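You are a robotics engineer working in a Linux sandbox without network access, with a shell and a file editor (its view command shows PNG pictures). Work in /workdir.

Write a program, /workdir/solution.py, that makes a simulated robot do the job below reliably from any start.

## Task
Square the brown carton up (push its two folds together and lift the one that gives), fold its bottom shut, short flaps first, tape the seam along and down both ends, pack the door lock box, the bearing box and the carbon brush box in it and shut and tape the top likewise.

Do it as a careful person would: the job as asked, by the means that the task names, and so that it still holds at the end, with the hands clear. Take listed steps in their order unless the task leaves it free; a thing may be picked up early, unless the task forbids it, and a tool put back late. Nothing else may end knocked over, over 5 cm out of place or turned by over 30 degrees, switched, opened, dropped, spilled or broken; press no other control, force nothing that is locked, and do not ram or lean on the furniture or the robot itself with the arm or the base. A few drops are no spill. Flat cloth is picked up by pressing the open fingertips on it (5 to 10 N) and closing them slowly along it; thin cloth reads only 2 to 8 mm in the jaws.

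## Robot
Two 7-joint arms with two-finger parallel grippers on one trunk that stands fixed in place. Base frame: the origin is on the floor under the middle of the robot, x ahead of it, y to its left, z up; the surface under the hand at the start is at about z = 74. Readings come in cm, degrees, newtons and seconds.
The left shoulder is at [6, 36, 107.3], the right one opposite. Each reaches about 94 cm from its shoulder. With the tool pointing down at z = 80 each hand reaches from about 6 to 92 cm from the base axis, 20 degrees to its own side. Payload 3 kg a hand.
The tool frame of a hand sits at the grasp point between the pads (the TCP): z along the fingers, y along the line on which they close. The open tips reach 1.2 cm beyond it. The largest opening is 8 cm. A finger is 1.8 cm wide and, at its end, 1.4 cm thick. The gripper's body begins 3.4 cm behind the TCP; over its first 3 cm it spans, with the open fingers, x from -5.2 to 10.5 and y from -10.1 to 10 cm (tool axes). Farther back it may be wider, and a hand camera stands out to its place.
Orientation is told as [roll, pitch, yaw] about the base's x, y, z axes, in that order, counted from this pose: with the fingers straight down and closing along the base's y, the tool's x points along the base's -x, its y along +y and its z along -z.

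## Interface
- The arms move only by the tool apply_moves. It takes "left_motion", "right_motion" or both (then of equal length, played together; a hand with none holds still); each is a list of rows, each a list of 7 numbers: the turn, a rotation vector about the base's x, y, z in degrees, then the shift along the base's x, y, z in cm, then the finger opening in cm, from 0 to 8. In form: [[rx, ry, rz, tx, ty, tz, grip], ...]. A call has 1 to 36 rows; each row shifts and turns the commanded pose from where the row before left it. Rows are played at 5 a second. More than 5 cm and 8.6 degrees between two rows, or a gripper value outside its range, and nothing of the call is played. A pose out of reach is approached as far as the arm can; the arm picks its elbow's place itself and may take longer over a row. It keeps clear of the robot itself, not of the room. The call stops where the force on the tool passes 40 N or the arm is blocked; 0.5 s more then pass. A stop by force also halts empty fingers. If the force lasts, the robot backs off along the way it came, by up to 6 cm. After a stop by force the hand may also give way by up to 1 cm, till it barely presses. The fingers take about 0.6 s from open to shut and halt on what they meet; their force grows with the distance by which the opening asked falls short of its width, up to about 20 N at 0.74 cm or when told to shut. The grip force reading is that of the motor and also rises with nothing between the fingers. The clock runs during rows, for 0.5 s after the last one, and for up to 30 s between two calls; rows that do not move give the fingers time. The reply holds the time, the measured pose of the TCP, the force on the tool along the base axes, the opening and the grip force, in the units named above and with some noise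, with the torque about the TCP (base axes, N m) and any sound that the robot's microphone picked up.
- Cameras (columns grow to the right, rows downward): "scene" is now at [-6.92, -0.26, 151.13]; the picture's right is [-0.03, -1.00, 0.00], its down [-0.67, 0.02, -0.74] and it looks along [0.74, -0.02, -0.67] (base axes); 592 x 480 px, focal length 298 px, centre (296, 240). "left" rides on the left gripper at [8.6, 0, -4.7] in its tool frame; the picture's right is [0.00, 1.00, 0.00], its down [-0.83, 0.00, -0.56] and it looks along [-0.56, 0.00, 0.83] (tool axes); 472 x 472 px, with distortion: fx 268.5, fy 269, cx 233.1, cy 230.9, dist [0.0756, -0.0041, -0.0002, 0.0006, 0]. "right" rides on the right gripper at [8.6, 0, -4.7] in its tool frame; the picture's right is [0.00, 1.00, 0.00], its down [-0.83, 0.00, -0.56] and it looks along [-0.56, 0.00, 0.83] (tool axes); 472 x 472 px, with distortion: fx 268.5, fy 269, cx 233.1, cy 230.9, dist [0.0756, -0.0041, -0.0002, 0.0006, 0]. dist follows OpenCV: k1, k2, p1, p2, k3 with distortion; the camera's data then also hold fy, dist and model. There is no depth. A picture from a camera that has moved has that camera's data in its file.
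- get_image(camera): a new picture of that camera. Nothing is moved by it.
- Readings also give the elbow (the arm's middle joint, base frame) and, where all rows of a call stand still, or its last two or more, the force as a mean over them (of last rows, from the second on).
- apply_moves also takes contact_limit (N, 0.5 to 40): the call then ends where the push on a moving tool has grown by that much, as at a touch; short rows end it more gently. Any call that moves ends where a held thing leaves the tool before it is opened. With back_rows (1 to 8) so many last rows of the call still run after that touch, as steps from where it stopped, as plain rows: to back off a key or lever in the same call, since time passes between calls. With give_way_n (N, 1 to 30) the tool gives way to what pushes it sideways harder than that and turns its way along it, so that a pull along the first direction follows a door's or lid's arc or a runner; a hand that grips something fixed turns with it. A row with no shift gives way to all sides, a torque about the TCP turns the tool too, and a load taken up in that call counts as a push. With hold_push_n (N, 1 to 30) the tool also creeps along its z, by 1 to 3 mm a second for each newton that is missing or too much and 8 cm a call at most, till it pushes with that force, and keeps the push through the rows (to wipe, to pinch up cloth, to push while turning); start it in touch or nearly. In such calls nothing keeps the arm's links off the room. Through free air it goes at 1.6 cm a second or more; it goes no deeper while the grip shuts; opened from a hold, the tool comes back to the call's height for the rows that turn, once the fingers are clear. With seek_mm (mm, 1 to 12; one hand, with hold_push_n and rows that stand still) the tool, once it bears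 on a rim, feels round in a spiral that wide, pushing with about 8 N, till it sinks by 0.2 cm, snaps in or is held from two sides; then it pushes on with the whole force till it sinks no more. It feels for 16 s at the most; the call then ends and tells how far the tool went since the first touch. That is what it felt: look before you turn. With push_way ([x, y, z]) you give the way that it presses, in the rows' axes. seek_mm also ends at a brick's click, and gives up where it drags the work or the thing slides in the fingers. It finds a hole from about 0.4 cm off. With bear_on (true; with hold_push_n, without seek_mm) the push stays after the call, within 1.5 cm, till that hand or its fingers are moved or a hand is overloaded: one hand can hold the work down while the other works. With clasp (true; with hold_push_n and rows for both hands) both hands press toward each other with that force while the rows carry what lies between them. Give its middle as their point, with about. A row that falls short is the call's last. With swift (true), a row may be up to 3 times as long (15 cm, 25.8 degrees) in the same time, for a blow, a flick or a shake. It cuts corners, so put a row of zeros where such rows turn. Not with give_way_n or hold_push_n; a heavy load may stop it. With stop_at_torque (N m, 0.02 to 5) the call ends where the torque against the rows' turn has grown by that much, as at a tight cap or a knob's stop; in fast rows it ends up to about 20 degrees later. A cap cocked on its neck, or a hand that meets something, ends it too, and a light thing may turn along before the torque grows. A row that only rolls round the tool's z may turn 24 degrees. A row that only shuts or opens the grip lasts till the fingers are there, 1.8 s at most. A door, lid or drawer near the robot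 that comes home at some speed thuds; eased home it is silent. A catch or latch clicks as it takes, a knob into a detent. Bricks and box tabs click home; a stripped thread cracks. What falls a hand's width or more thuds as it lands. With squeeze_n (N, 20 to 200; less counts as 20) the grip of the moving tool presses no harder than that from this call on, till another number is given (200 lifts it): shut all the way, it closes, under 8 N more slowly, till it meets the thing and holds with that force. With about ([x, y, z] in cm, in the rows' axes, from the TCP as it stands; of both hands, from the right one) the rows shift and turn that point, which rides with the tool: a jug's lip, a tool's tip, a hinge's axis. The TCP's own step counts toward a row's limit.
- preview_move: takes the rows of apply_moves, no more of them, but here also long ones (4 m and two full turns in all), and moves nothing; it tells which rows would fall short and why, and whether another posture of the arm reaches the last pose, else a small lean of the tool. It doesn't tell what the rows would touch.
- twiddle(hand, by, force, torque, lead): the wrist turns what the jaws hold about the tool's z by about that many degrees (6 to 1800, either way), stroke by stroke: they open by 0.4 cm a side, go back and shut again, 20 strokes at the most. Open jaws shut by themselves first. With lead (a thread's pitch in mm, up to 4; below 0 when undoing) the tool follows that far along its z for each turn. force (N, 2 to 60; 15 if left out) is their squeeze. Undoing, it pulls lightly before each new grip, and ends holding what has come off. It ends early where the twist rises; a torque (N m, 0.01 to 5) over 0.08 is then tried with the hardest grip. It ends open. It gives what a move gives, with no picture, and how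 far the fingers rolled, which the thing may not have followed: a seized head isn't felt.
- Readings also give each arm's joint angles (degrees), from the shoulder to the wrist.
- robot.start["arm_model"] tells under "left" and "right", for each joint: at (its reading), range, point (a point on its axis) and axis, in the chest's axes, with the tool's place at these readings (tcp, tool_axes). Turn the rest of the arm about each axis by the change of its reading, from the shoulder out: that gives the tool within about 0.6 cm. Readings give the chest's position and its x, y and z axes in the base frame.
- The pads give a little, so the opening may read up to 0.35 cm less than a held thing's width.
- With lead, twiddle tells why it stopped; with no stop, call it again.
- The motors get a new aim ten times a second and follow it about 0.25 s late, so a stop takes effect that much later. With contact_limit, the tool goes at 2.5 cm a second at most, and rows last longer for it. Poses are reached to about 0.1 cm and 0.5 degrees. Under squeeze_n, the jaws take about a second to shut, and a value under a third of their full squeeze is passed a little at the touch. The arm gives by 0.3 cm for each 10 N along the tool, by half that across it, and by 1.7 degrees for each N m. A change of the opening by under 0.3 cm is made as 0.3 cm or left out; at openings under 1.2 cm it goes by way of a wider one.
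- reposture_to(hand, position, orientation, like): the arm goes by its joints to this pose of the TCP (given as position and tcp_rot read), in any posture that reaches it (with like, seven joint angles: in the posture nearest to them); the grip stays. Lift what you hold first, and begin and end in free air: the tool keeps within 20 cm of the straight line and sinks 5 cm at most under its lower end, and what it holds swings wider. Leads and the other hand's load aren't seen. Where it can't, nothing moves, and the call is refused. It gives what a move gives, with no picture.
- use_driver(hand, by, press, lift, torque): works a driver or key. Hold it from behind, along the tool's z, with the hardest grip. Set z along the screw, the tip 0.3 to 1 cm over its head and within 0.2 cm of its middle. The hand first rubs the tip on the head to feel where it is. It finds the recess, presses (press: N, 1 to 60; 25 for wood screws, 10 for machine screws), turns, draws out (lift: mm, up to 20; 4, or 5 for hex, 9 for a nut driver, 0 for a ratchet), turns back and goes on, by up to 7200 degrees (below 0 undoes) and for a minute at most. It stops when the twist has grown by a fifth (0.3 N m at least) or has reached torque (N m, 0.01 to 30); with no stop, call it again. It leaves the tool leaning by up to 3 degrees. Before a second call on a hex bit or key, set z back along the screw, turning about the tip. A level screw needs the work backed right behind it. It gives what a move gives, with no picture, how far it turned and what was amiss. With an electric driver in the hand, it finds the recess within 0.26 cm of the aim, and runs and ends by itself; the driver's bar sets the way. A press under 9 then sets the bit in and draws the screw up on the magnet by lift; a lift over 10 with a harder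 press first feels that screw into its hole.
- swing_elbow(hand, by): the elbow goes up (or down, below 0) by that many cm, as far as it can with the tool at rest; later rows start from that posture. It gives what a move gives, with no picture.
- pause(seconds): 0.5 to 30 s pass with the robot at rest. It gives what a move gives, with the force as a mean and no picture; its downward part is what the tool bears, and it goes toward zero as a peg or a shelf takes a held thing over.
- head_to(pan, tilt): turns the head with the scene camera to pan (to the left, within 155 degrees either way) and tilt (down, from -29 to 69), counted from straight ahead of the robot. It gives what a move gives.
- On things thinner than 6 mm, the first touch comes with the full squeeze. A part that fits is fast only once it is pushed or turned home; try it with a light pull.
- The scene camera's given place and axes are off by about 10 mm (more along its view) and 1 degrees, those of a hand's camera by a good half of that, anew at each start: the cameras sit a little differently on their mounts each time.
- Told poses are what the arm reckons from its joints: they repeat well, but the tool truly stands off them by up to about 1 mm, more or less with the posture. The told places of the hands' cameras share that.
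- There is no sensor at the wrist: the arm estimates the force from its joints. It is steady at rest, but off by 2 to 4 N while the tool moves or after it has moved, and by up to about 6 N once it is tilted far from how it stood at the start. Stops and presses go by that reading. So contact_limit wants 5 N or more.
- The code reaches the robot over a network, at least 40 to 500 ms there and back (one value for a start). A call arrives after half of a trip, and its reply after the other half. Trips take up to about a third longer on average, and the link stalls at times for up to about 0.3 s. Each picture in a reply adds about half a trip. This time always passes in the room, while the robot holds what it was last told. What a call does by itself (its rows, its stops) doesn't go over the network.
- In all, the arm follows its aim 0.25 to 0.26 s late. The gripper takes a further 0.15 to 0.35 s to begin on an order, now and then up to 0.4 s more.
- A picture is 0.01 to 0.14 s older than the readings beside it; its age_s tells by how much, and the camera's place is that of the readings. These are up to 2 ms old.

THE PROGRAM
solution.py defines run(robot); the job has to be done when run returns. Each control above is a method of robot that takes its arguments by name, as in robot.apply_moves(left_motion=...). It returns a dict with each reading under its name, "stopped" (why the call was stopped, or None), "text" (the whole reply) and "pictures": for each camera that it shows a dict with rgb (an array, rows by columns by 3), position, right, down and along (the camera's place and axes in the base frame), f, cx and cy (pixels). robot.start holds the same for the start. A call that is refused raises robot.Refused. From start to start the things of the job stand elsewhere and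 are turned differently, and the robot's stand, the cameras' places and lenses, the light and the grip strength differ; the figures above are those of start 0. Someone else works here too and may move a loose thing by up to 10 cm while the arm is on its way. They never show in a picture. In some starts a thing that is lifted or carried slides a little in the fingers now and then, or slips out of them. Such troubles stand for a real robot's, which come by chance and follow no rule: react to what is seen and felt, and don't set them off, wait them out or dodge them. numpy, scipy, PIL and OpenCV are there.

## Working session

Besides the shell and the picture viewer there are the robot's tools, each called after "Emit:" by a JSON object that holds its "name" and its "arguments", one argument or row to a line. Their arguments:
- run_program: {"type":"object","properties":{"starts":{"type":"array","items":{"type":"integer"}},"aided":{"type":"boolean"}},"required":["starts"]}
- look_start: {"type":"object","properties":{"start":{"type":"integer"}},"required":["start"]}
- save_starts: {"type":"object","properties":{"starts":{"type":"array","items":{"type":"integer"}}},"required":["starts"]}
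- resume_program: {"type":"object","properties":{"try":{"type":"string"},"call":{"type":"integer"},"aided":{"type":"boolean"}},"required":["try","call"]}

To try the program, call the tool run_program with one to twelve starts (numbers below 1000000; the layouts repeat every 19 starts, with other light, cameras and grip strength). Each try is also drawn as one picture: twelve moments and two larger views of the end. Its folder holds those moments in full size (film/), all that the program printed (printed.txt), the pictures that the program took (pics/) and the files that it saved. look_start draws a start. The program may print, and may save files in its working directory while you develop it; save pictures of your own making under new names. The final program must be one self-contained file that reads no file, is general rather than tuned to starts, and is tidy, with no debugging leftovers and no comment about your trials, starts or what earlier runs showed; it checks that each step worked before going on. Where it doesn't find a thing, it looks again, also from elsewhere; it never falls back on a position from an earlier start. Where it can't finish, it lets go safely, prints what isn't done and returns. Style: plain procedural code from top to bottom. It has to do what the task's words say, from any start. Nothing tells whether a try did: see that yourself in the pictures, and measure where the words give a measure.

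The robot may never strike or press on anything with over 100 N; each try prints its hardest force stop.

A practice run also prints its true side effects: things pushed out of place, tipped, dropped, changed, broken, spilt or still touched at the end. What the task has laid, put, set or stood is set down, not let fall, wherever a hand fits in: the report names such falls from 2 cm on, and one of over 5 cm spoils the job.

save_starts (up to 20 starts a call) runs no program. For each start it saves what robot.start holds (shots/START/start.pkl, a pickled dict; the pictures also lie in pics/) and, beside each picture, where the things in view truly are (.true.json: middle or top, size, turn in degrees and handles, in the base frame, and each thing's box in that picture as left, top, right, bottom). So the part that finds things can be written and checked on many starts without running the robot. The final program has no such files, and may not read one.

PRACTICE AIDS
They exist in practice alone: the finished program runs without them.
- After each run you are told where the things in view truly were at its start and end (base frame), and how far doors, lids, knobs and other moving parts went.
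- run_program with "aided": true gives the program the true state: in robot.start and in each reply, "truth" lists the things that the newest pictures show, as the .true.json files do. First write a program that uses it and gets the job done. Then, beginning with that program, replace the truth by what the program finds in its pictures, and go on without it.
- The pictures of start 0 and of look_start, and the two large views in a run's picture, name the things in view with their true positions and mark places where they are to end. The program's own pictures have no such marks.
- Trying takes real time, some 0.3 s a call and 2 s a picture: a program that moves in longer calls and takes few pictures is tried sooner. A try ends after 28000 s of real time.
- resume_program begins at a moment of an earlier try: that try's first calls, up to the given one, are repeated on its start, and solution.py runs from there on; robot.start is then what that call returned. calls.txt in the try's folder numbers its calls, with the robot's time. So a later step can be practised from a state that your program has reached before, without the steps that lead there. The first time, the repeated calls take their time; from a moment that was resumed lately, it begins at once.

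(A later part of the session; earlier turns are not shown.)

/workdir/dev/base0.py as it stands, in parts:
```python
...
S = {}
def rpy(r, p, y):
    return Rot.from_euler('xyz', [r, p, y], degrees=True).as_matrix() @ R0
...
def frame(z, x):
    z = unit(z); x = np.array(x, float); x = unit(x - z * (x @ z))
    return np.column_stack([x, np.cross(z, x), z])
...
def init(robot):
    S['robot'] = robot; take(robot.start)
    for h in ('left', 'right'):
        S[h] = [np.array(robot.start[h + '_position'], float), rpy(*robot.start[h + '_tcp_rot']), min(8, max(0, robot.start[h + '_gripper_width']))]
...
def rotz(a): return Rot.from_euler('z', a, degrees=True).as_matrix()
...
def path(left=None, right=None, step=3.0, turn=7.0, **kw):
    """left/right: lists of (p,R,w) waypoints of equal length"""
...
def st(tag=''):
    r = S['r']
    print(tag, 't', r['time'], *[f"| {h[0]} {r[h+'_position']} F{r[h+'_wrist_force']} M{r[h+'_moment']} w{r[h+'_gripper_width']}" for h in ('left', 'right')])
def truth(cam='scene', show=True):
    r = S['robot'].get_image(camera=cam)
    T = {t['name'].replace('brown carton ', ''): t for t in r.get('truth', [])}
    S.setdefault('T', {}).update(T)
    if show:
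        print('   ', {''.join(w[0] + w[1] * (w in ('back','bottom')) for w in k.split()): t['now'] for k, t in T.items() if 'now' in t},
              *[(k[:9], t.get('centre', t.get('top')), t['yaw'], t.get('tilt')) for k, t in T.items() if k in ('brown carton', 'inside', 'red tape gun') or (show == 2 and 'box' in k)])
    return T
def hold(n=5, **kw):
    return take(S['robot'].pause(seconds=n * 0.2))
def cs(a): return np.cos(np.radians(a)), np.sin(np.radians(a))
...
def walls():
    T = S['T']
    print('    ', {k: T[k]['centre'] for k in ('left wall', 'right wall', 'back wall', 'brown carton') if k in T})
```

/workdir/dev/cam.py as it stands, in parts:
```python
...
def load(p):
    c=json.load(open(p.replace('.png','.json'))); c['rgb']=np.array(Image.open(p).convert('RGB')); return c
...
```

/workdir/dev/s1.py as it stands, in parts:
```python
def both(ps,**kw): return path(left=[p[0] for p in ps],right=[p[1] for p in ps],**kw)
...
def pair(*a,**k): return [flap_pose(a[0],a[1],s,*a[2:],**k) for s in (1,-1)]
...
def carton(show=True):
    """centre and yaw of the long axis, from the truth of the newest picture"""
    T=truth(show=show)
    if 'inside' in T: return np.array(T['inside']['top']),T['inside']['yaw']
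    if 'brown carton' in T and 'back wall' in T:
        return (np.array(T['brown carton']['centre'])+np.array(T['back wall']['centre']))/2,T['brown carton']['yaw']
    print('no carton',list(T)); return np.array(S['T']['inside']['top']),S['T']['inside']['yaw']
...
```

```bash
cd /workdir; cat >> dev/s1.py <<'EOF'
def bend_out(c,half,amax=-100):
    both([pair(c,half,12,4.8,20,up=9,gap=-1.2),pair(c,half,12,4.8,20,gap=-1.2)])
    both([pair(c,half,a,4.8,20,gap=-0.9) for a in list(range(0,amax,-10))+[amax]],step=1.2);st('out')
    both([pair(c,half,a,4.8,20,gap=-0.9) for a in (-80,-60,-40,-25)]+[pair(c,half,-25,4.8,20,up=9,gap=-0.9)],step=1.5)
def pinch(c,a,half,hz,lean,w,r=5.4,back=0):
    n=rotz(a)@X; d=Z*cs(lean)[0]-n*cs(lean)[1]
    return (c*[1,1,0]-n*half+Z*hz+d*(r+back),frame(-d,rotz(a)@Y),w)
def yaw2(c,a0,c2,a1,half,hz,lean):
    path(right=[pinch(c,a0,half,hz,lean,4,back=7),pinch(c,a0,half,hz,lean,4)])
    path(right=[pinch(c,a0,half,hz,lean,0)]);hold(3);st('pinch')
    path(right=[pinch(c+(c2-c)*t,a0+(a1-a0)*t,half,hz+0.1,lean,0) for t in np.linspace(0,1,19)[1:]],turn=5);st()
    path(right=[pinch(c2,a1,half,hz,lean,4)]);path(right=[pinch(c2,a1,half,hz,lean,4,back=7)])
EOF
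cat dev/base0.py dev/s1.py - > solution.py <<'EOF'
def run(robot):
    init(robot)
    c=np.array([66.65,-11.9,84.25])
    both([((S['left'][0]+Y*6+Z*12,None),(S['right'][0]-Y*6+Z*12,None))])
    bend_out(c,7.2);c,a=carton();print(c,a)
    path(left=[(S['left'][0]+Y*15,None)])
    yaw2(c,(a+90)%180-90,np.array([66,-8,0.]),90,10.15,83.9,0)
    c,a=carton();print(c,a);c[2]=83.9
    bend_out(c,10.15);c,a=carton();print(c,a);walls()
    path(right=[([55,-40,105],None)],left=[([60,20,100],rpy(0,0,0))]);truth('left',2)
EOF
```

```text
(no output)
```

Emit:
{"name": "resume_program", "arguments": {
  "try": "runs/025_start7",
  "call": 188,
  "aided": true
}}

```text
start 7: the program ran to its end; ended at 425 s after 19 calls; force stops 0; side effects: none; picture: runs/029_start7/film.png
truly, at the start (base frame, cm): brown carton middle [66.0, -12.8, 74.2], turned -80.0 degrees; door lock box middle [64.7, 18.5, 76.0], turned 158.0 degrees; brown carton inside top [61.6, -13.6, 81.3], turned -80.0 degrees; bearing box middle [83.3, 24.3, 75.0], turned -155.0 degrees; carbon brush box middle [83.4, 8.0, 75.3], turned 49.0 degrees; brown carton back bottom flap middle [59.9, -28.1, 75.1], turned to 0.0 degrees (shut 90.0, open 0.0); brown carton back wall middle [68.4, -26.6, 75.1], turned to 178.0 degrees (shut 90.0, open 0.0); brown carton front bottom flap middle [57.5, -14.3, 74.2], turned to 0.0 degrees (shut 90.0, open 0.0); brown carton left bottom flap middle [57.4, -11.3, 74.8], turned to 0.0 degrees (shut 90.0, open 0.0); brown carton left wall middle [65.5, -9.8, 74.8], turned to 2.0 degrees (shut 90.0, open 0.0); brown carton back top flap middle [76.9, -25.1, 75.1], turned to 0.0 degrees (shut 90.0, open 0.0); brown carton front top flap middle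 [74.5, -11.3, 74.2], turned to 0.0 degrees (shut 90.0, open 0.0); brown carton left top flap middle [73.6, -8.4, 74.8], turned to 0.0 degrees (shut 90.0, open 0.0); red tape gun middle [81.4, -55.6, 76.9], turned 23.0 degrees
truly, at the end (base frame, cm): brown carton middle [73.7, -8.1, 79.2], turned -93.0 degrees; door lock box middle [64.1, 19.9, 76.0], turned 169.0 degrees; brown carton inside top [66.5, -7.8, 74.8], turned -93.0 degrees; bearing box middle [83.3, 24.3, 75.0], turned -155.0 degrees; carbon brush box middle [83.4, 8.0, 75.3], turned 49.0 degrees; brown carton left top flap middle [67.0, 4.8, 86.2], turned to -50.6 degrees (shut 90.0, open 0.0); brown carton left wall middle [67.0, 2.1, 79.2], turned to 87.3 degrees (shut 90.0, open 0.0); brown carton right top flap middle [66.0, -21.0, 86.2], turned to -50.5 degrees (shut 90.0, open 0.0); brown carton back top flap middle [56.6, -7.9, 86.6], turned to -49.3 degrees (shut 90.0, open 0.0); brown carton left bottom flap middle [67.0, -1.5, 74.6], turned to 89.9 degrees (shut 90.0, open 0.0); brown carton back wall middle [59.3, -8.0, 79.2], turned to 92.7 degrees (shut 90.0, open 0.0); brown carton front top flap middle [76.5, -8.3, 86.5], turned to -51.2 degrees (shut 90.0, open 0.0); brown carton right wall middle [66.0, -18.3, 79.2], turned to 87.3 degrees (shut 90.0, open 0.0); brown carton back bottom flap middle [62.9, -8.2, 74.2], turned to 90.0 degrees (shut 90.0, open 0.0); brown carton front bottom flap middle [70.1, -8.0, 74.2], turned to 90.2 degrees (shut 90.0, open 0.0); brown carton right bottom flap middle [66.0, -14.7, 74.6], turned to 89.9 degrees (shut 90.0, open 0.0)
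truly, parts that move: brown carton back bottom flap turns from 90 (shut) to 0 (open) degrees: 0 at the start, 0 to 90 on the way, 90 at the end; brown carton back wall turns from 90 (shut) to 0 (open) degrees: 178 at the start, 92.7 to 178 on the way, 92.7 at the end; brown carton front bottom flap turns from 90 (shut) to 0 (open) degrees: 0 at the start, 0 to 90.2 on the way, 90.2 at the end; brown carton left bottom flap turns from 90 (shut) to 0 (open) degrees: 0 at the start, 0 to 89.9 on the way, 89.9 at the end; brown carton left wall turns from 90 (shut) to 0 (open) degrees: 2 at the start, 2 to 87.3 on the way, 87.3 at the end; brown carton back top flap turns from 90 (shut) to 0 (open) degrees: 0 at the start, -97.1 to 1.1 on the way, -49.3 at the end; brown carton front top flap turns from 90 (shut) to 0 (open) degrees: 0 at the start, -100.8 to 0.6 on the way, -51.2 at the end; brown carton left top flap turns from 90 (shut) to 0 (open) degrees: 0 at the start, -99.7 to 0 on the way, -50.6 at the end
out t 387.1 | l [66.73, 4.68, 83.41] F[-1.9, -1.3, 5.6] M[-0.14, -0.16, -0.05] w7.99 | r [66.81, -28.61, 83.49] F[-0.5, 2.9, 5.5] M[0.23, 0.1, 0.09] w7.99
    {'ftf': -51.5, 'batf': -49.6, 'ltf': 0.0, 'rtf': 0.0, 'baw': 92.7, 'lw': 87.3, 'rw': 87.3, 'lbof': 89.9} ('brown car', [67.0, -20.7, 79.2], -180.0, 90) ('red tape ', [79.8, -60.8, 78.6], 23.0, 90)
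[ 66.65 -13.5   79.2 ] -180.0
pinch t 401.2 | l [66.69, 16.05, 96.82] F[1.4, 0.0, 1.2] M[0.03, 0.1, -0.21] w7.96 | r [56.65, -13.67, 89.21] F[0.4, 1.3, -1.2] M[-0.21, 0.09, 0.01] w0.3
 t 405.7 | l [66.69, 16.05, 96.82] F[0.1, -1.6, 1.2] M[0.26, -0.03, -0.05] w7.96 | r [66.16, -18.28, 89.29] F[-1.5, 1.4, -2.5] M[-0.2, -0.11, 0.03] w0.3
    {'rtf': 0.1, 'ltf': 0.0, 'rw': 87.3, 'batf': -49.4, 'ftf': -51.4, 'baw': 92.7, 'rbof': 89.9, 'lw': 87.3, 'fbof': 90.2, 'lbof': 89.9} ('brown car', [73.8, -8.2, 79.2], -93.0, 90)
[66.6  -8.15 79.2 ] -93.0
out t 416.2 | l [66.66, 11.39, 82.97] F[0.8, -2.2, 3.6] M[0.0, 0.07, 0.05] w7.99 | r [66.71, -27.95, 82.95] F[-1.0, 1.4, 2.5] M[0.14, 0.04, 0.14] w7.99
    {'rtf': -50.5, 'ltf': -50.6, 'rw': 87.3, 'lw': 87.3, 'batf': -49.3, 'ftf': -51.2, 'rbof': 89.9, 'lbof': 89.9, 'baw': 92.7, 'fbof': 90.2} ('brown car', [73.7, -8.1, 79.2], -93.0, 90) ('red tape ', [79.8, -60.8, 78.6], 23.0, 90)
[66.5  -8.05 79.2 ] -93.0
     {'left wall': [67.0, 2.1, 79.2], 'right wall': [66.0, -18.3, 79.2], 'back wall': [59.3, -8.0, 79.2], 'brown carton': [73.7, -8.1, 79.2]}
    {'ltf': -50.6, 'lw': 87.3, 'rtf': -50.5, 'batf': -49.3, 'lbof': 89.9, 'baw': 92.7, 'ftf': -51.2, 'rw': 87.3, 'babof': 90.0, 'fbof': 90.2, 'rbof': 89.9} ('brown car', [73.7, -8.1, 79.2], -93.0, 90) ('door lock', [64.1, 19.9, 76.0], 169.0, 0) ('inside', [66.5, -7.8, 74.8], -93.0, None) ('bearing b', [83.3, 24.3, 75.0], -155.0, 0) ('carbon br', [83.4, 8.0, 75.3], 49.0, 0)
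```

```bash
cd /workdir; cut -c1-330 runs/029_start7/printed.txt | head -8; tail -1 runs/029_start7/calls.txt
```

```text
out t 387.1 | l [66.73, 4.68, 83.41] F[-1.9, -1.3, 5.6] M[-0.14, -0.16, -0.05] w7.99 | r [66.81, -28.61, 83.49] F[-0.5, 2.9, 5.5] M[0.23, 0.1, 0.09] w7.99
    {'ftf': -51.5, 'batf': -49.6, 'ltf': 0.0, 'rtf': 0.0, 'baw': 92.7, 'lw': 87.3, 'rw': 87.3, 'lbof': 89.9} ('brown car', [67.0, -20.7, 79.2], -180.0, 90) ('red tape ', [79.8, -60.8, 78.6], 23.0, 90)
[ 66.65 -13.5   79.2 ] -180.0
pinch t 401.2 | l [66.69, 16.05, 96.82] F[1.4, 0.0, 1.2] M[0.03, 0.1, -0.21] w7.96 | r [56.65, -13.67, 89.21] F[0.4, 1.3, -1.2] M[-0.21, 0.09, 0.01] w0.3
 t 405.7 | l [66.69, 16.05, 96.82] F[0.1, -1.6, 1.2] M[0.26, -0.03, -0.05] w7.96 | r [66.16, -18.28, 89.29] F[-1.5, 1.4, -2.5] M[-0.2, -0.11, 0.03] w0.3
    {'rtf': 0.1, 'ltf': 0.0, 'rw': 87.3, 'batf': -49.4, 'ftf': -51.4, 'baw': 92.7, 'rbof': 89.9, 'lw': 87.3, 'fbof': 90.2, 'lbof': 89.9} ('brown car', [73.8, -8.2, 79.2], -93.0, 90)
[66.6  -8.15 79.2 ] -93.0
out t 416.2 | l [66.66, 11.39, 82.97] F[0.8, -2.2, 3.6] M[0.0, 0.07, 0.05] w7.99 | r [66.71, -27.95, 82.95] F[-1.0, 1.4, 2.5] M[0.14, 0.04, 0.14] w7.99
207 424.3 s get_image
```

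```bash
cd /workdir; ls; ls runs; cat dev/base0.py; cat dev/s1.py
```

```text
dev
pics
runs
shots
solution.py
start0
002_start0
003_start0
004_start13
005_start13
006_start13
007_start9
008_start9
009_start7
010_start7
011_start7
012_start7
013_start7
014_start7
015_start7
016_start7
017_start7
018_start7
019_start7
020_start7
021_start7
022_start7
023_start7
024_start7
025_start7
026_start7
027_start7
028_start7
029_start7
import numpy as np, cv2, time, pickle
from scipy.spatial.transform import Rotation as Rot
R0 = np.diag([-1.0, 1.0, -1.0])
S = {}
def rpy(r, p, y):
    return Rot.from_euler('xyz', [r, p, y], degrees=True).as_matrix() @ R0
def to_rpy(R):
    return Rot.from_matrix(R @ R0).as_euler('xyz', degrees=True)
def unit(v):
    v = np.array(v, float); return v / np.linalg.norm(v)
def frame(z, x):
    z = unit(z); x = np.array(x, float); x = unit(x - z * (x @ z))
    return np.column_stack([x, np.cross(z, x), z])
def take(r):
    S['r'] = r
    return r
def init(robot):
    S['robot'] = robot; take(robot.start)
    for h in ('left', 'right'):
        S[h] = [np.array(robot.start[h + '_position'], float), rpy(*robot.start[h + '_tcp_rot']), min(8, max(0, robot.start[h + '_gripper_width']))]
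def sync(h):
    S[h][0] = np.array(S['r'][h + '_position'], float); S[h][1] = rpy(*S['r'][h + '_tcp_rot'])
def move(left=None, right=None, step=3.0, turn=7.0, n=1, **kw):
    goals = {h: g for h, g in (('left', left), ('right', right)) if g is not None}
    d = {}
    for h, g in goals.items():
        p = S[h][0] if g[0] is None else np.array(g[0], float)
        R = S[h][1] if g[1] is None else g[1]
        w = S[h][2] if len(g) < 3 or g[2] is None else g[2]
        rv = Rot.from_matrix(R @ S[h][1].T).as_rotvec(degrees=True)
        d[h] = (rv, p - S[h][0], w, p, R)
        n = max(n, int(np.ceil(np.linalg.norm(rv) / turn)), int(np.ceil(np.linalg.norm(p - S[h][0]) / step)))
    done = 0
    while done < n:
        k = min(36, n - done)
        args = {h + '_motion': [[*map(float, v[0] / n), *map(float, v[1] / n), float(v[2])]] * k for h, v in d.items()}
        r = take(S['robot'].apply_moves(**args, **kw))
        done += k
        if r['stopped']:
            print('STOP', r['stopped'])
            for h in d: sync(h); S[h][2] = d[h][2]
            return r
    for h, v in d.items():
        S[h] = [v[3], v[4], v[2]]
        e = np.linalg.norm(np.array(r[h + '_position']) - v[3])
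        if e > 0.5: print('short', h, e, r['text'][:300]); sync(h)
    return r
CAM = np.array([8.6, 0, -4.7])
CA = unit([-0.5624, 0, 0.8268])
def campose(eye, target, up):
    # tool pose that puts the hand camera at eye looking at target; tool +x goes toward `up`
    A = frame(np.array(target, float) - np.array(eye, float), up)
    B = frame(CA, [1, 0, 0])
    R = A @ B.T
    return np.array(eye, float) - R @ CAM, R
def snap(cam, name=None):
    r = S['robot'].get_image(camera=cam)
    return r['pictures'][cam]
Z = np.array([0, 0, 1.0])
def rotz(a): return Rot.from_euler('z', a, degrees=True).as_matrix()
def rota(ax, a): return Rot.from_rotvec(unit(ax) * a, degrees=True).as_matrix()
def path(left=None, right=None, step=3.0, turn=7.0, **kw):
    """left/right: lists of (p,R,w) waypoints of equal length"""
    goals = {h: g for h, g in (('left', left), ('right', right)) if g is not None}
    cur = {h: list(S[h]) for h in goals}
    rows = {h: [] for h in goals}; ends = {h: [] for h in goals}
    for i in range(len(next(iter(goals.values())))):
        n = 1; d = {}
        for h, gs in goals.items():
            g = gs[i]
            p = cur[h][0] if g[0] is None else np.array(g[0], float)
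            R = cur[h][1] if g[1] is None else g[1]
            w = cur[h][2] if len(g) < 3 or g[2] is None else g[2]
            rv = Rot.from_matrix(R @ cur[h][1].T).as_rotvec(degrees=True)
            d[h] = (rv, p - cur[h][0], w); cur[h] = [p, R, w]
            n = max(n, int(np.ceil(np.linalg.norm(rv) / turn - 1e-6)), int(np.ceil(np.linalg.norm(d[h][1]) / step - 1e-6)))
        for h, v in d.items():
            rows[h] += [[*map(float, v[0] / n), *map(float, v[1] / n), float(v[2])]] * n
    N = len(next(iter(rows.values())))
    for k in range(0, N, 36):
        r = take(S['robot'].apply_moves(**{h + '_motion': v[k:k + 36] for h, v in rows.items()}, **kw))
        if r['stopped']:
            print('STOP', r['stopped'])
            for h in goals: sync(h); S[h][2] = cur[h][2]
            return r
    for h in goals:
        S[h] = cur[h]
        e = np.linalg.norm(np.array(r[h + '_position']) - cur[h][0])
        if 'hold_push_n' in kw or 'give_way_n' in kw: S[h][0] = np.array(r[h + '_position'])
        elif e > 2.5: print('short', h, round(e, 2), r[h + '_joint angles']); sync(h)
    return r
def st(tag=''):
    r = S['r']
    print(tag, 't', r['time'], *[f"| {h[0]} {r[h+'_position']} F{r[h+'_wrist_force']} M{r[h+'_moment']} w{r[h+'_gripper_width']}" for h in ('left', 'right')])
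def truth(cam='scene', show=True):
    r = S['robot'].get_image(camera=cam)
    T = {t['name'].replace('brown carton ', ''): t for t in r.get('truth', [])}
    S.setdefault('T', {}).update(T)
    if show:
        print('   ', {''.join(w[0] + w[1] * (w in ('back','bottom')) for w in k.split()): t['now'] for k, t in T.items() if 'now' in t},
              *[(k[:9], t.get('centre', t.get('top')), t['yaw'], t.get('tilt')) for k, t in T.items() if k in ('brown carton', 'inside', 'red tape gun') or (show == 2 and 'box' in k)])
    return T
def hold(n=5, **kw):
    return take(S['robot'].pause(seconds=n * 0.2))
def cs(a): return np.cos(np.radians(a)), np.sin(np.radians(a))
def pos(h): return np.array(S['r'][h + '_position'], float)
def force(h): return np.array(S['r'][h + '_wrist_force'], float)
def at(p, R, tip, w=None): return (np.array(p, float) - R @ np.array(tip, float), R, w)
X = np.array([1.0, 0, 0]); Y = np.array([0, 1.0, 0])
def walls():
    T = S['T']
    print('    ', {k: T[k]['centre'] for k in ('left wall', 'right wall', 'back wall', 'brown carton') if k in T})
def both(ps,**kw): return path(left=[p[0] for p in ps],right=[p[1] for p in ps],**kw)
def flap_pose(c,half,side,ang,r,lean,up=0,gap=0.9):
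    o=Y*side
    R=frame(-Z*cs(lean)[0]-o*cs(lean)[1],-X)
    d=Z*cs(ang)[0]-o*cs(ang)[1]; n=o*cs(ang)[0]+Z*cs(ang)[1]
    p=c+o*half+d*r+n*gap+Z*up
    return at(p,R,[0,-side*4.7,0.5],8)
def pair(*a,**k): return [flap_pose(a[0],a[1],s,*a[2:],**k) for s in (1,-1)]
def short_flaps(c):
    both([pair(c,10.15,-40,5,20,up=8),pair(c,10.15,-20,4,20)]);st()
    ps=[pair(c,10.15,a,np.interp(a,[0,90,170],[4,3,3.2]),np.interp(a,[100,160],[20,0])) for a in range(-10,171,10)]
    both(ps[:11],step=1);st(90);truth()
    both(ps[11:],step=1);st(170);truth()
    both(ps[-2:8:-1],step=1);truth()
    both([pair(c,10.15,60,3,20,up=12)]);truth()
def pin(c,a,z,w):
    n=rotz(a)@X
    return (c*[1,1,0]-n*7.2+Z*z,frame(-Z,rotz(a)@Y),w)
def yaw_turn(c,yaw,c2,top=98.3):
    path(left=[(S['left'][0]+Y*15+Z*3,None)])
    path(right=[pin(c,yaw,top+6,4),pin(c,yaw,top-1.5,4)])
    path(right=[pin(c,yaw,top-1.5,0)]);hold(5)
    path(right=[pin(c+(c2-c)*t,yaw+(90-yaw)*t,top-1.4,0) for t in np.linspace(0,1,19)[1:]],turn=5);st()
    path(right=[pin(c2,90,top-1.4,4)]);path(right=[pin(c2,90,top+6,4)]);truth();walls()
def long_flaps(c):
    both([pair(c,7.2,-50,6,35,up=10),pair(c,7.2,-30,5,35)]);st()
    for a in (10,30,50,70,88):
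        r=both([pair(c,7.2,b,5-b/60,35) for b in (a-10,a)],step=1);st(a);truth()
        if r['stopped']: break
    both([pair(c,7.2,b,3.5,35) for b in (60,30,0) if b<a]+[pair(c,7.2,-50,6,35,up=10)],step=1.5);truth();walls()
def carton(show=True):
    """centre and yaw of the long axis, from the truth of the newest picture"""
    T=truth(show=show)
    if 'inside' in T: return np.array(T['inside']['top']),T['inside']['yaw']
    if 'brown carton' in T and 'back wall' in T:
        return (np.array(T['brown carton']['centre'])+np.array(T['back wall']['centre']))/2,T['brown carton']['yaw']
    print('no carton',list(T)); return np.array(S['T']['inside']['top']),S['T']['inside']['yaw']
ROLLER=np.array([-17.9,-3.5,-1.0])
def gunR(el,yaw=0):
    return rotz(yaw)@frame(Y,[-cs(el)[0],0,cs(el)[1]])
def gun(p,el,yaw=0): return at(p,gunR(el,yaw),ROLLER,0)
def take_gun(h,a):
    u=rotz(a)@X; g=np.array([h[0],h[1],75.9])+u*5.8; R=frame(-Z,-u)
    path(right=[(g+Z*22,R,5),(g+Z*5,R,5)]);path(right=[(g,R,5)],step=1.5);path(right=[(g,R,0)]);hold(5)
    path(right=[(g+Z*3,R,0)],step=1);path(right=[(g+Z*28,R,0)]);st('gun')
def straddle(c,z,w=5,e=50,dx=-6.5):
    R=frame([cs(e)[0],0,-cs(e)[1]],-X)
    return at([c[0]+dx,c[1],z],R,[0.9,0,1.2],w)
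def clasp(p,yaw,half,roll,tilt=25,w=6):
    n=rotz(yaw)@-Y; up=rota(-n,roll)@Z
    return [at(p+s*n*-half,frame(s*n*cs(tilt)[0]-up*cs(tilt)[1],up),[0.9,0,1.2],w) for s in (1,-1)]
def quarter(p,yaw,half,r0,p2,yaw2,top,w=6,squeeze=0.5):
    """clasp at p, roll by 90 degrees, set down with the clasp point at p2"""
    p=np.array(p,float);p2=np.array(p2,float)
    both([clasp(p+Z*10,yaw,half+5,r0,w=w),clasp(p,yaw,half+3,r0,w=w),clasp(p,yaw,half+0.8,r0,w=w)])
    both([clasp(p,yaw,half-squeeze,r0,w=w)],step=0.3);st('clasp')
    a=p.copy();a[2]=top;b=p2.copy();b[2]=top
    both([clasp(a,yaw,half-squeeze,r0,w=w)],step=1.5)
    both([clasp(a+(b-a)*t,yaw+(yaw2-yaw)*t,half-squeeze,r0+90*t,w=w) for t in np.linspace(0,1,19)[1:]],turn=5.5);st('turned')
    print(S['r']['left_joint angles'],S['r']['right_joint angles'])
    both([clasp(p2+Z*1,yaw2,half-squeeze,r0+90,w=w)],step=1.5)
    both([clasp(p2,yaw2,half-squeeze,r0+90,w=w)],step=0.4);st('down')
    both([clasp(p2,yaw2,half+0.8,r0+90,w=w)],step=0.5)
    both([clasp(p2,yaw2,half+4,r0+90,w=w),clasp(p2+Z*10,yaw2,half+5,r0+90,w=w)]);truth();walls()
def bend_out(c,half,amax=-100):
    both([pair(c,half,12,4.8,20,up=9,gap=-1.2),pair(c,half,12,4.8,20,gap=-1.2)])
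    both([pair(c,half,a,4.8,20,gap=-0.9) for a in list(range(0,amax,-10))+[amax]],step=1.2);st('out')
    both([pair(c,half,a,4.8,20,gap=-0.9) for a in (-80,-60,-40,-25)]+[pair(c,half,-25,4.8,20,up=9,gap=-0.9)],step=1.5)
def pinch(c,a,half,hz,lean,w,r=5.4,back=0):
    n=rotz(a)@X; d=Z*cs(lean)[0]-n*cs(lean)[1]
    return (c*[1,1,0]-n*half+Z*hz+d*(r+back),frame(-d,rotz(a)@Y),w)
def yaw2(c,a0,c2,a1,half,hz,lean):
    path(right=[pinch(c,a0,half,hz,lean,4,back=7),pinch(c,a0,half,hz,lean,4)])
    path(right=[pinch(c,a0,half,hz,lean,0)]);hold(3);st('pinch')
    path(right=[pinch(c+(c2-c)*t,a0+(a1-a0)*t,half,hz+0.1,lean,0) for t in np.linspace(0,1,19)[1:]],turn=5);st()
    path(right=[pinch(c2,a1,half,hz,lean,4)]);path(right=[pinch(c2,a1,half,hz,lean,4,back=7)])
```

```bash
cd /workdir; cat dev/kin.py dev/cam.py dev/mont.py; for r in 009 011 014; do echo "=== $r"; awk '/^def run/{f=1} f' runs/${r}_start7/solution.py; done
```

```text
import numpy as np, pickle
from scipy.spatial.transform import Rotation as Rot
_m = pickle.load(open('/workdir/shots/0/start.pkl','rb'))['arm_model']
CH = np.array([0,0,107.3])
def rod(a,t):
    K=np.array([[0,-a[2],a[1]],[a[2],0,-a[0]],[-a[1],a[0],0]])
    return np.eye(3)+np.sin(t)*K+(1-np.cos(t))*K@K
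def fk(h,q,full=False):
    m=_m[h]; R=np.eye(3); t=np.zeros(3); P=[];A=[]
    for i in range(7):
        a=np.array(m['axis'][i]);a=a/np.linalg.norm(a);p=np.array(m['point'][i])
        P.append(R@p+t+CH);A.append(R@a)
        Ri=rod(a,np.radians(q[i]-m['at'][i]))
        t=t+R@(p-Ri@p);R=R@Ri
    tcp=R@np.array(m['tcp'])+t+CH; T=R@np.array(m['tool_axes']).T
    return (tcp,T,np.array(P),np.array(A)) if full else (tcp,T)
def ik(h,p,R,q0=None,it=100,rest=None):
    m=_m[h];lo,hi=np.array(m['range']).T
    q=np.array(m['at'] if q0 is None else q0,float)
    for k in range(it):
        tcp,T,P,A=fk(h,q,True)
        e=np.r_[(p-tcp)/20,Rot.from_matrix(R@T.T).as_rotvec()]
        if np.linalg.norm(e)<1e-3: break
        J=np.vstack([np.cross(A,tcp-P).T/20,A.T])
        mid=(lo+hi)/2; w=np.clip(np.minimum(q-lo,hi-q)/25,0.05,1)
        Jw=J*w
        dq=w*(Jw.T@np.linalg.solve(Jw@Jw.T+2e-3*np.eye(6),e))
        dq=np.degrees(dq);dq*=min(1,12/np.abs(dq).max())
        q=np.clip(q+dq,lo+1,hi-1)
    tcp,T=fk(h,q)
    return q,np.linalg.norm(p-tcp),np.degrees(np.linalg.norm(Rot.from_matrix(R@T.T).as_rotvec()))
import json, numpy as np, cv2
from PIL import Image
def load(p):
    c=json.load(open(p.replace('.png','.json'))); c['rgb']=np.array(Image.open(p).convert('RGB')); return c
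def KD(c):
    return np.array([[c['f'],0,c['cx']],[0,c.get('fy',c['f']),c['cy']],[0,0,1.]]),np.array(c.get('dist',[0]*5),float)
def ray(c,u,v):
    K,D=KD(c); x,y=cv2.undistortPoints(np.array([[[u,v]]],float),K,D)[0,0]
    d=np.array(c['along'])+x*np.array(c['right'])+y*np.array(c['down']); return np.array(c['position']),d/np.linalg.norm(d)
def onz(c,u,v,z):
    o,d=ray(c,u,v); return o+d*(z-o[2])/d[2]
def proj(c,P):
    P=np.atleast_2d(P)-np.array(c['position']); M=np.array([c['right'],c['down'],c['along']])
    K,D=KD(c); return cv2.projectPoints((P@M.T).reshape(-1,1,3),np.zeros(3),np.zeros(3),K,D)[0][:,0]
def tri(obs):
    A=np.zeros((3,3));b=np.zeros(3)
    for c,u,v in obs:
        o,d=ray(c,u,v);M=np.eye(3)-np.outer(d,d);A+=M;b+=M@o
    return np.linalg.solve(A,b)
import sys
from PIL import Image, ImageDraw
# usage: mont.py out cols scale files...
out,cols,sc=sys.argv[1],int(sys.argv[2]),float(sys.argv[3])
fs=sys.argv[4:]
ims=[Image.open(f).convert('RGB') for f in fs]
ims=[i.resize((int(i.width*sc),int(i.height*sc)),Image.LANCZOS) for i in ims]
w=max(i.width for i in ims);h=max(i.height for i in ims)
W=Image.new('RGB',(w*cols,h*((len(ims)+cols-1)//cols)))
for k,i in enumerate(ims):
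    ImageDraw.Draw(i).text((3,3),'/'.join(fs[k].split('/')[-3::2]),fill=(255,255,0))
    W.paste(i,((k%cols)*w,(k//cols)*h))
W.save(out)
=== 009
def run(robot):
    init(robot)
    T={t['name']:t for t in robot.start['truth']}
    c=np.array(T['brown carton']['centre']);c[2]=74; a=np.radians(T['brown carton']['yaw'])
    el=np.array([np.cos(a),np.sin(a),0]);eh=np.array([-np.sin(a),np.cos(a),0])
    RL=frame(el*cs(4)[1]-Z*cs(4)[0],-el)
    RR=frame(el*cs(4)[1]-Z*cs(4)[0],-el)
    L=lambda x,z: at(c+el*x+Z*z,RL,[-0.9,0,1.2],0)
    R=lambda x,z: at(c+el*x+Z*z,RR,[0.9,0,1.2],0)
    robot.head_to(pan=-10,tilt=45)
    path(left=[L(-11,15)],right=[R(25,15)])
    path(left=[L(-11,0.3)],right=[R(25,0.2)],step=1.5)
    path(left=[L(-10,0.3)],right=[R(24,0.2)],step=0.3);st()
    for i in range(1,9):
        path(left=[L(-10+0.2*i,0.3)],right=[R(24-0.2*i,0.2+0.15*i)]);st(i)
        if i>2 and truth(show=False)['left wall']['now']>4: break
    for th,pre in ((10,0.9),(15,0.6),(20,0.45),(30,0.35),(40,0.3),(50,0.3)):
        path(left=[L(-10+pre,0.3)],right=[R(10+14*cs(th)[0]-pre,14*cs(th)[1]-0.3)],step=0.5);st(th)
    truth()
    path(right=[R(10+14*cs(th)[0],14*cs(th)[1]-0.3) for th in (40,30,20)]+[R(26,4)],step=1)
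    T=truth()
    c=np.array(T['brown carton']['centre']);c[2]=74
    th0=T['left wall']['now']
    path(left=[L(-12,0.5),L(-14,16)],right=[R(27,4),R(27,16)])
    RL=frame(el*cs(40)[0]-Z*cs(40)[1],Z)
    RR=frame(-el*cs(20)[1]-Z*cs(20)[0],-eh)
    L=lambda x,z: at(c+el*x+Z*z,RL,[-0.9,0,1.2],0)
    R=lambda x,z: at(c+el*x+Z*z,RR,[0,2.25,1.2],4.5)
    path(left=[(S['left'][0],rpy(0,0,0)),L(-13,12)],right=[(S['right'][0],rpy(0,0,0)),R(22,14)])
    top=lambda th: 0.35+14*cs(th)[1]+0.35
    fold=lambda th: 10+14*cs(th)[0]+0.35*cs(th)[1]
    path(left=[L(-12,0.3),L(-11.2,0.3)],right=[R(fold(th0)-3.5,top(th0)+0.3),R(fold(th0)-4.3,top(th0)+0.3)],step=1);st()
    for th in (30,40,50,60,70,80):
        path(right=[R(fold(th)-4.6,top(th)+(0.1 if th<70 else -0.1 if th<80 else -0.5))],step=0.7);st(th)
    truth()
    path(left=[L(-24,3)],step=2);st();truth()
    for th in (90,100,110,120,130):
        path(right=[R(fold(th)-4.6,top(th)-0.5)],step=0.7);st(th)
    truth()
    path(right=[R(fold(th)-4.6,top(th)-0.3) for th in (120,110,100,90)]+[R(fold(90)-3,top(90)+3)],step=0.7);st()
    truth()
=== 011
def run(robot):
    init(robot)
    S['left'][2]=0
    c=np.array([66.1,-13.2,74]); a=np.radians(-80); th0=19.7
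    el=np.array([np.cos(a),np.sin(a),0]);eh=np.array([-np.sin(a),np.cos(a),0])
    RL=frame(el*cs(40)[0]-Z*cs(40)[1],Z)
    RR=frame(-el*cs(20)[1]-Z*cs(20)[0],-eh)
    L=lambda x,z: at(c+el*x+Z*z,RL,[-0.9,0,1.2],0)
    R=lambda x,z: at(c+el*x+Z*z,RR,[0,2.25,1.2],4.5)
    top=lambda th: 0.35+14*cs(th)[1]+0.35
    fold=lambda th: 10+14*cs(th)[0]+0.35*cs(th)[1]
    path(left=[L(-12,0.3),L(-10.8,0.3)],right=[R(fold(th0)-3.0,top(th0)+0.2),R(fold(th0)-3.5,top(th0)+0.2)],step=1);st()
    path(right=[R(fold(th0)-7,top(th0)+0.2)],step=0.2,contact_limit=5);st()
    d=(S['right'][0]-R(fold(th0),0)[0])@el-0.3; print(d)
    for th in (30,40,50,60,70,80):
        path(right=[R(fold(th)+d,top(th)+(0.1 if th<70 else -0.1 if th<80 else -0.5))],step=0.7);st(th)
    truth()
    path(left=[L(-14,3),L(-14,20)],step=2);st();truth()
    for th in (90,100,110,120,130):
        path(right=[R(fold(th)+d,top(th)-0.5)],step=0.7);st(th)
    truth()
    path(right=[R(fold(th)+d,top(th)-0.3) for th in (120,110,100,90)]+[R(fold(90)-3,top(90)+3)],step=0.7);st()
    truth()
=== 014
def run(robot):
    init(robot)
    a=np.radians(-80)
    el=np.array([np.cos(a),np.sin(a),0]);eh=np.array([-np.sin(a),np.cos(a),0])
    c=np.array([65.95,-12.6,81.3])
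    def clasp(c,el,half,roll,dz=0):
        eh=np.cross(Z,el); x=Z*cs(roll)[0]+eh*cs(roll)[1]
        return at(c-el*half+Z*dz,frame(el,x),[0,0,1.2],6),at(c+el*half+Z*dz,frame(-el,x),[0,0,1.2],6)
    def both(ps,**kw): return path(left=[p[0] for p in ps],right=[p[1] for p in ps],**kw)
    path(right=[(S['right'][0]+Z*6+el*8,None)])
    both([clasp(c,el,16,-30,16),clasp(c,el,14,-30,1),clasp(c,el,11,-30,1)]);st()
    print(S['r']['left_joint angles'],S['r']['right_joint angles'])
    both([clasp(c,el,9.9,-30,1)],step=0.3);st();truth();walls()
    c2=np.array([66,-5,74+17.])
    both([clasp(c+Z*8,el,9.9,-30,1)],step=1.5);st()
    both([clasp(c2,-Y,9.9,-30)],step=1.5,turn=3);st()
    both([clasp(c2,-Y,9.9,r) for r in range(-20,61,10)],turn=5);st();truth();walls()
    print(S['r']['left_joint angles'],S['r']['right_joint angles'])
    c2[2]=74+12.3+0.3
    both([clasp(c2,-Y,9.9,60)],step=1);st();truth();walls()
    both([clasp(c2-Z*0.4,-Y,9.9,60),clasp(c2-Z*0.4,-Y,11,60),clasp(c2,-Y,16,60)],step=0.7);st();truth();walls()
    print({k:(t.get('pivot'),t['centre']) for k,t in S['T'].items() if 'flap' in k})
```

View /workdir/start0/pics/000_scene.png

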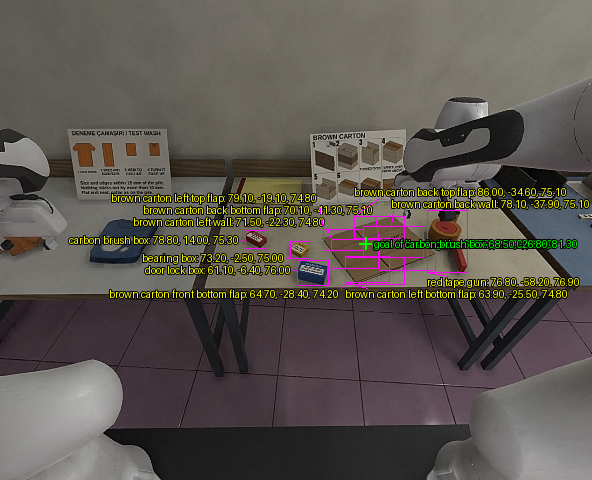

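```bash
cd /workdir; ls runs/029_start7 runs/029_start7/pics | head -60; tail -5 runs/029_start7/calls.txt; awk '/^def run/{f=1} f' runs/029_start7/solution.py; python3 -c "
import json
for s in (0,):
    for t in json.load(open(f'shots/{s}/pics/000_scene.true.json')): print(t)
" 2>&1 | cut -c1-420
```

```text
runs/029_start7:
calls.txt
film
film.png
pics
printed.txt
solution.py

runs/029_start7/pics:
245_scene.json
245_scene.png
250_scene.json
250_scene.png
258_scene.json
258_scene.png
262_scene.json
262_scene.png
264_left.json
264_left.png
203 416.2 s apply_moves
204 420.5 s apply_moves
205 420.9 s get_image
206 423.9 s apply_moves
207 424.3 s get_image
def run(robot):
    init(robot)
    c=np.array([66.65,-11.9,84.25])
    both([((S['left'][0]+Y*6+Z*12,None),(S['right'][0]-Y*6+Z*12,None))])
    bend_out(c,7.2);c,a=carton();print(c,a)
    path(left=[(S['left'][0]+Y*15,None)])
    yaw2(c,(a+90)%180-90,np.array([66,-8,0.]),90,10.15,83.9,0)
    c,a=carton();print(c,a);c[2]=83.9
    bend_out(c,10.15);c,a=carton();print(c,a);walls()
    path(right=[([55,-40,105],None)],left=[([60,20,100],rpy(0,0,0))]);truth('left',2)
time_s
things
```

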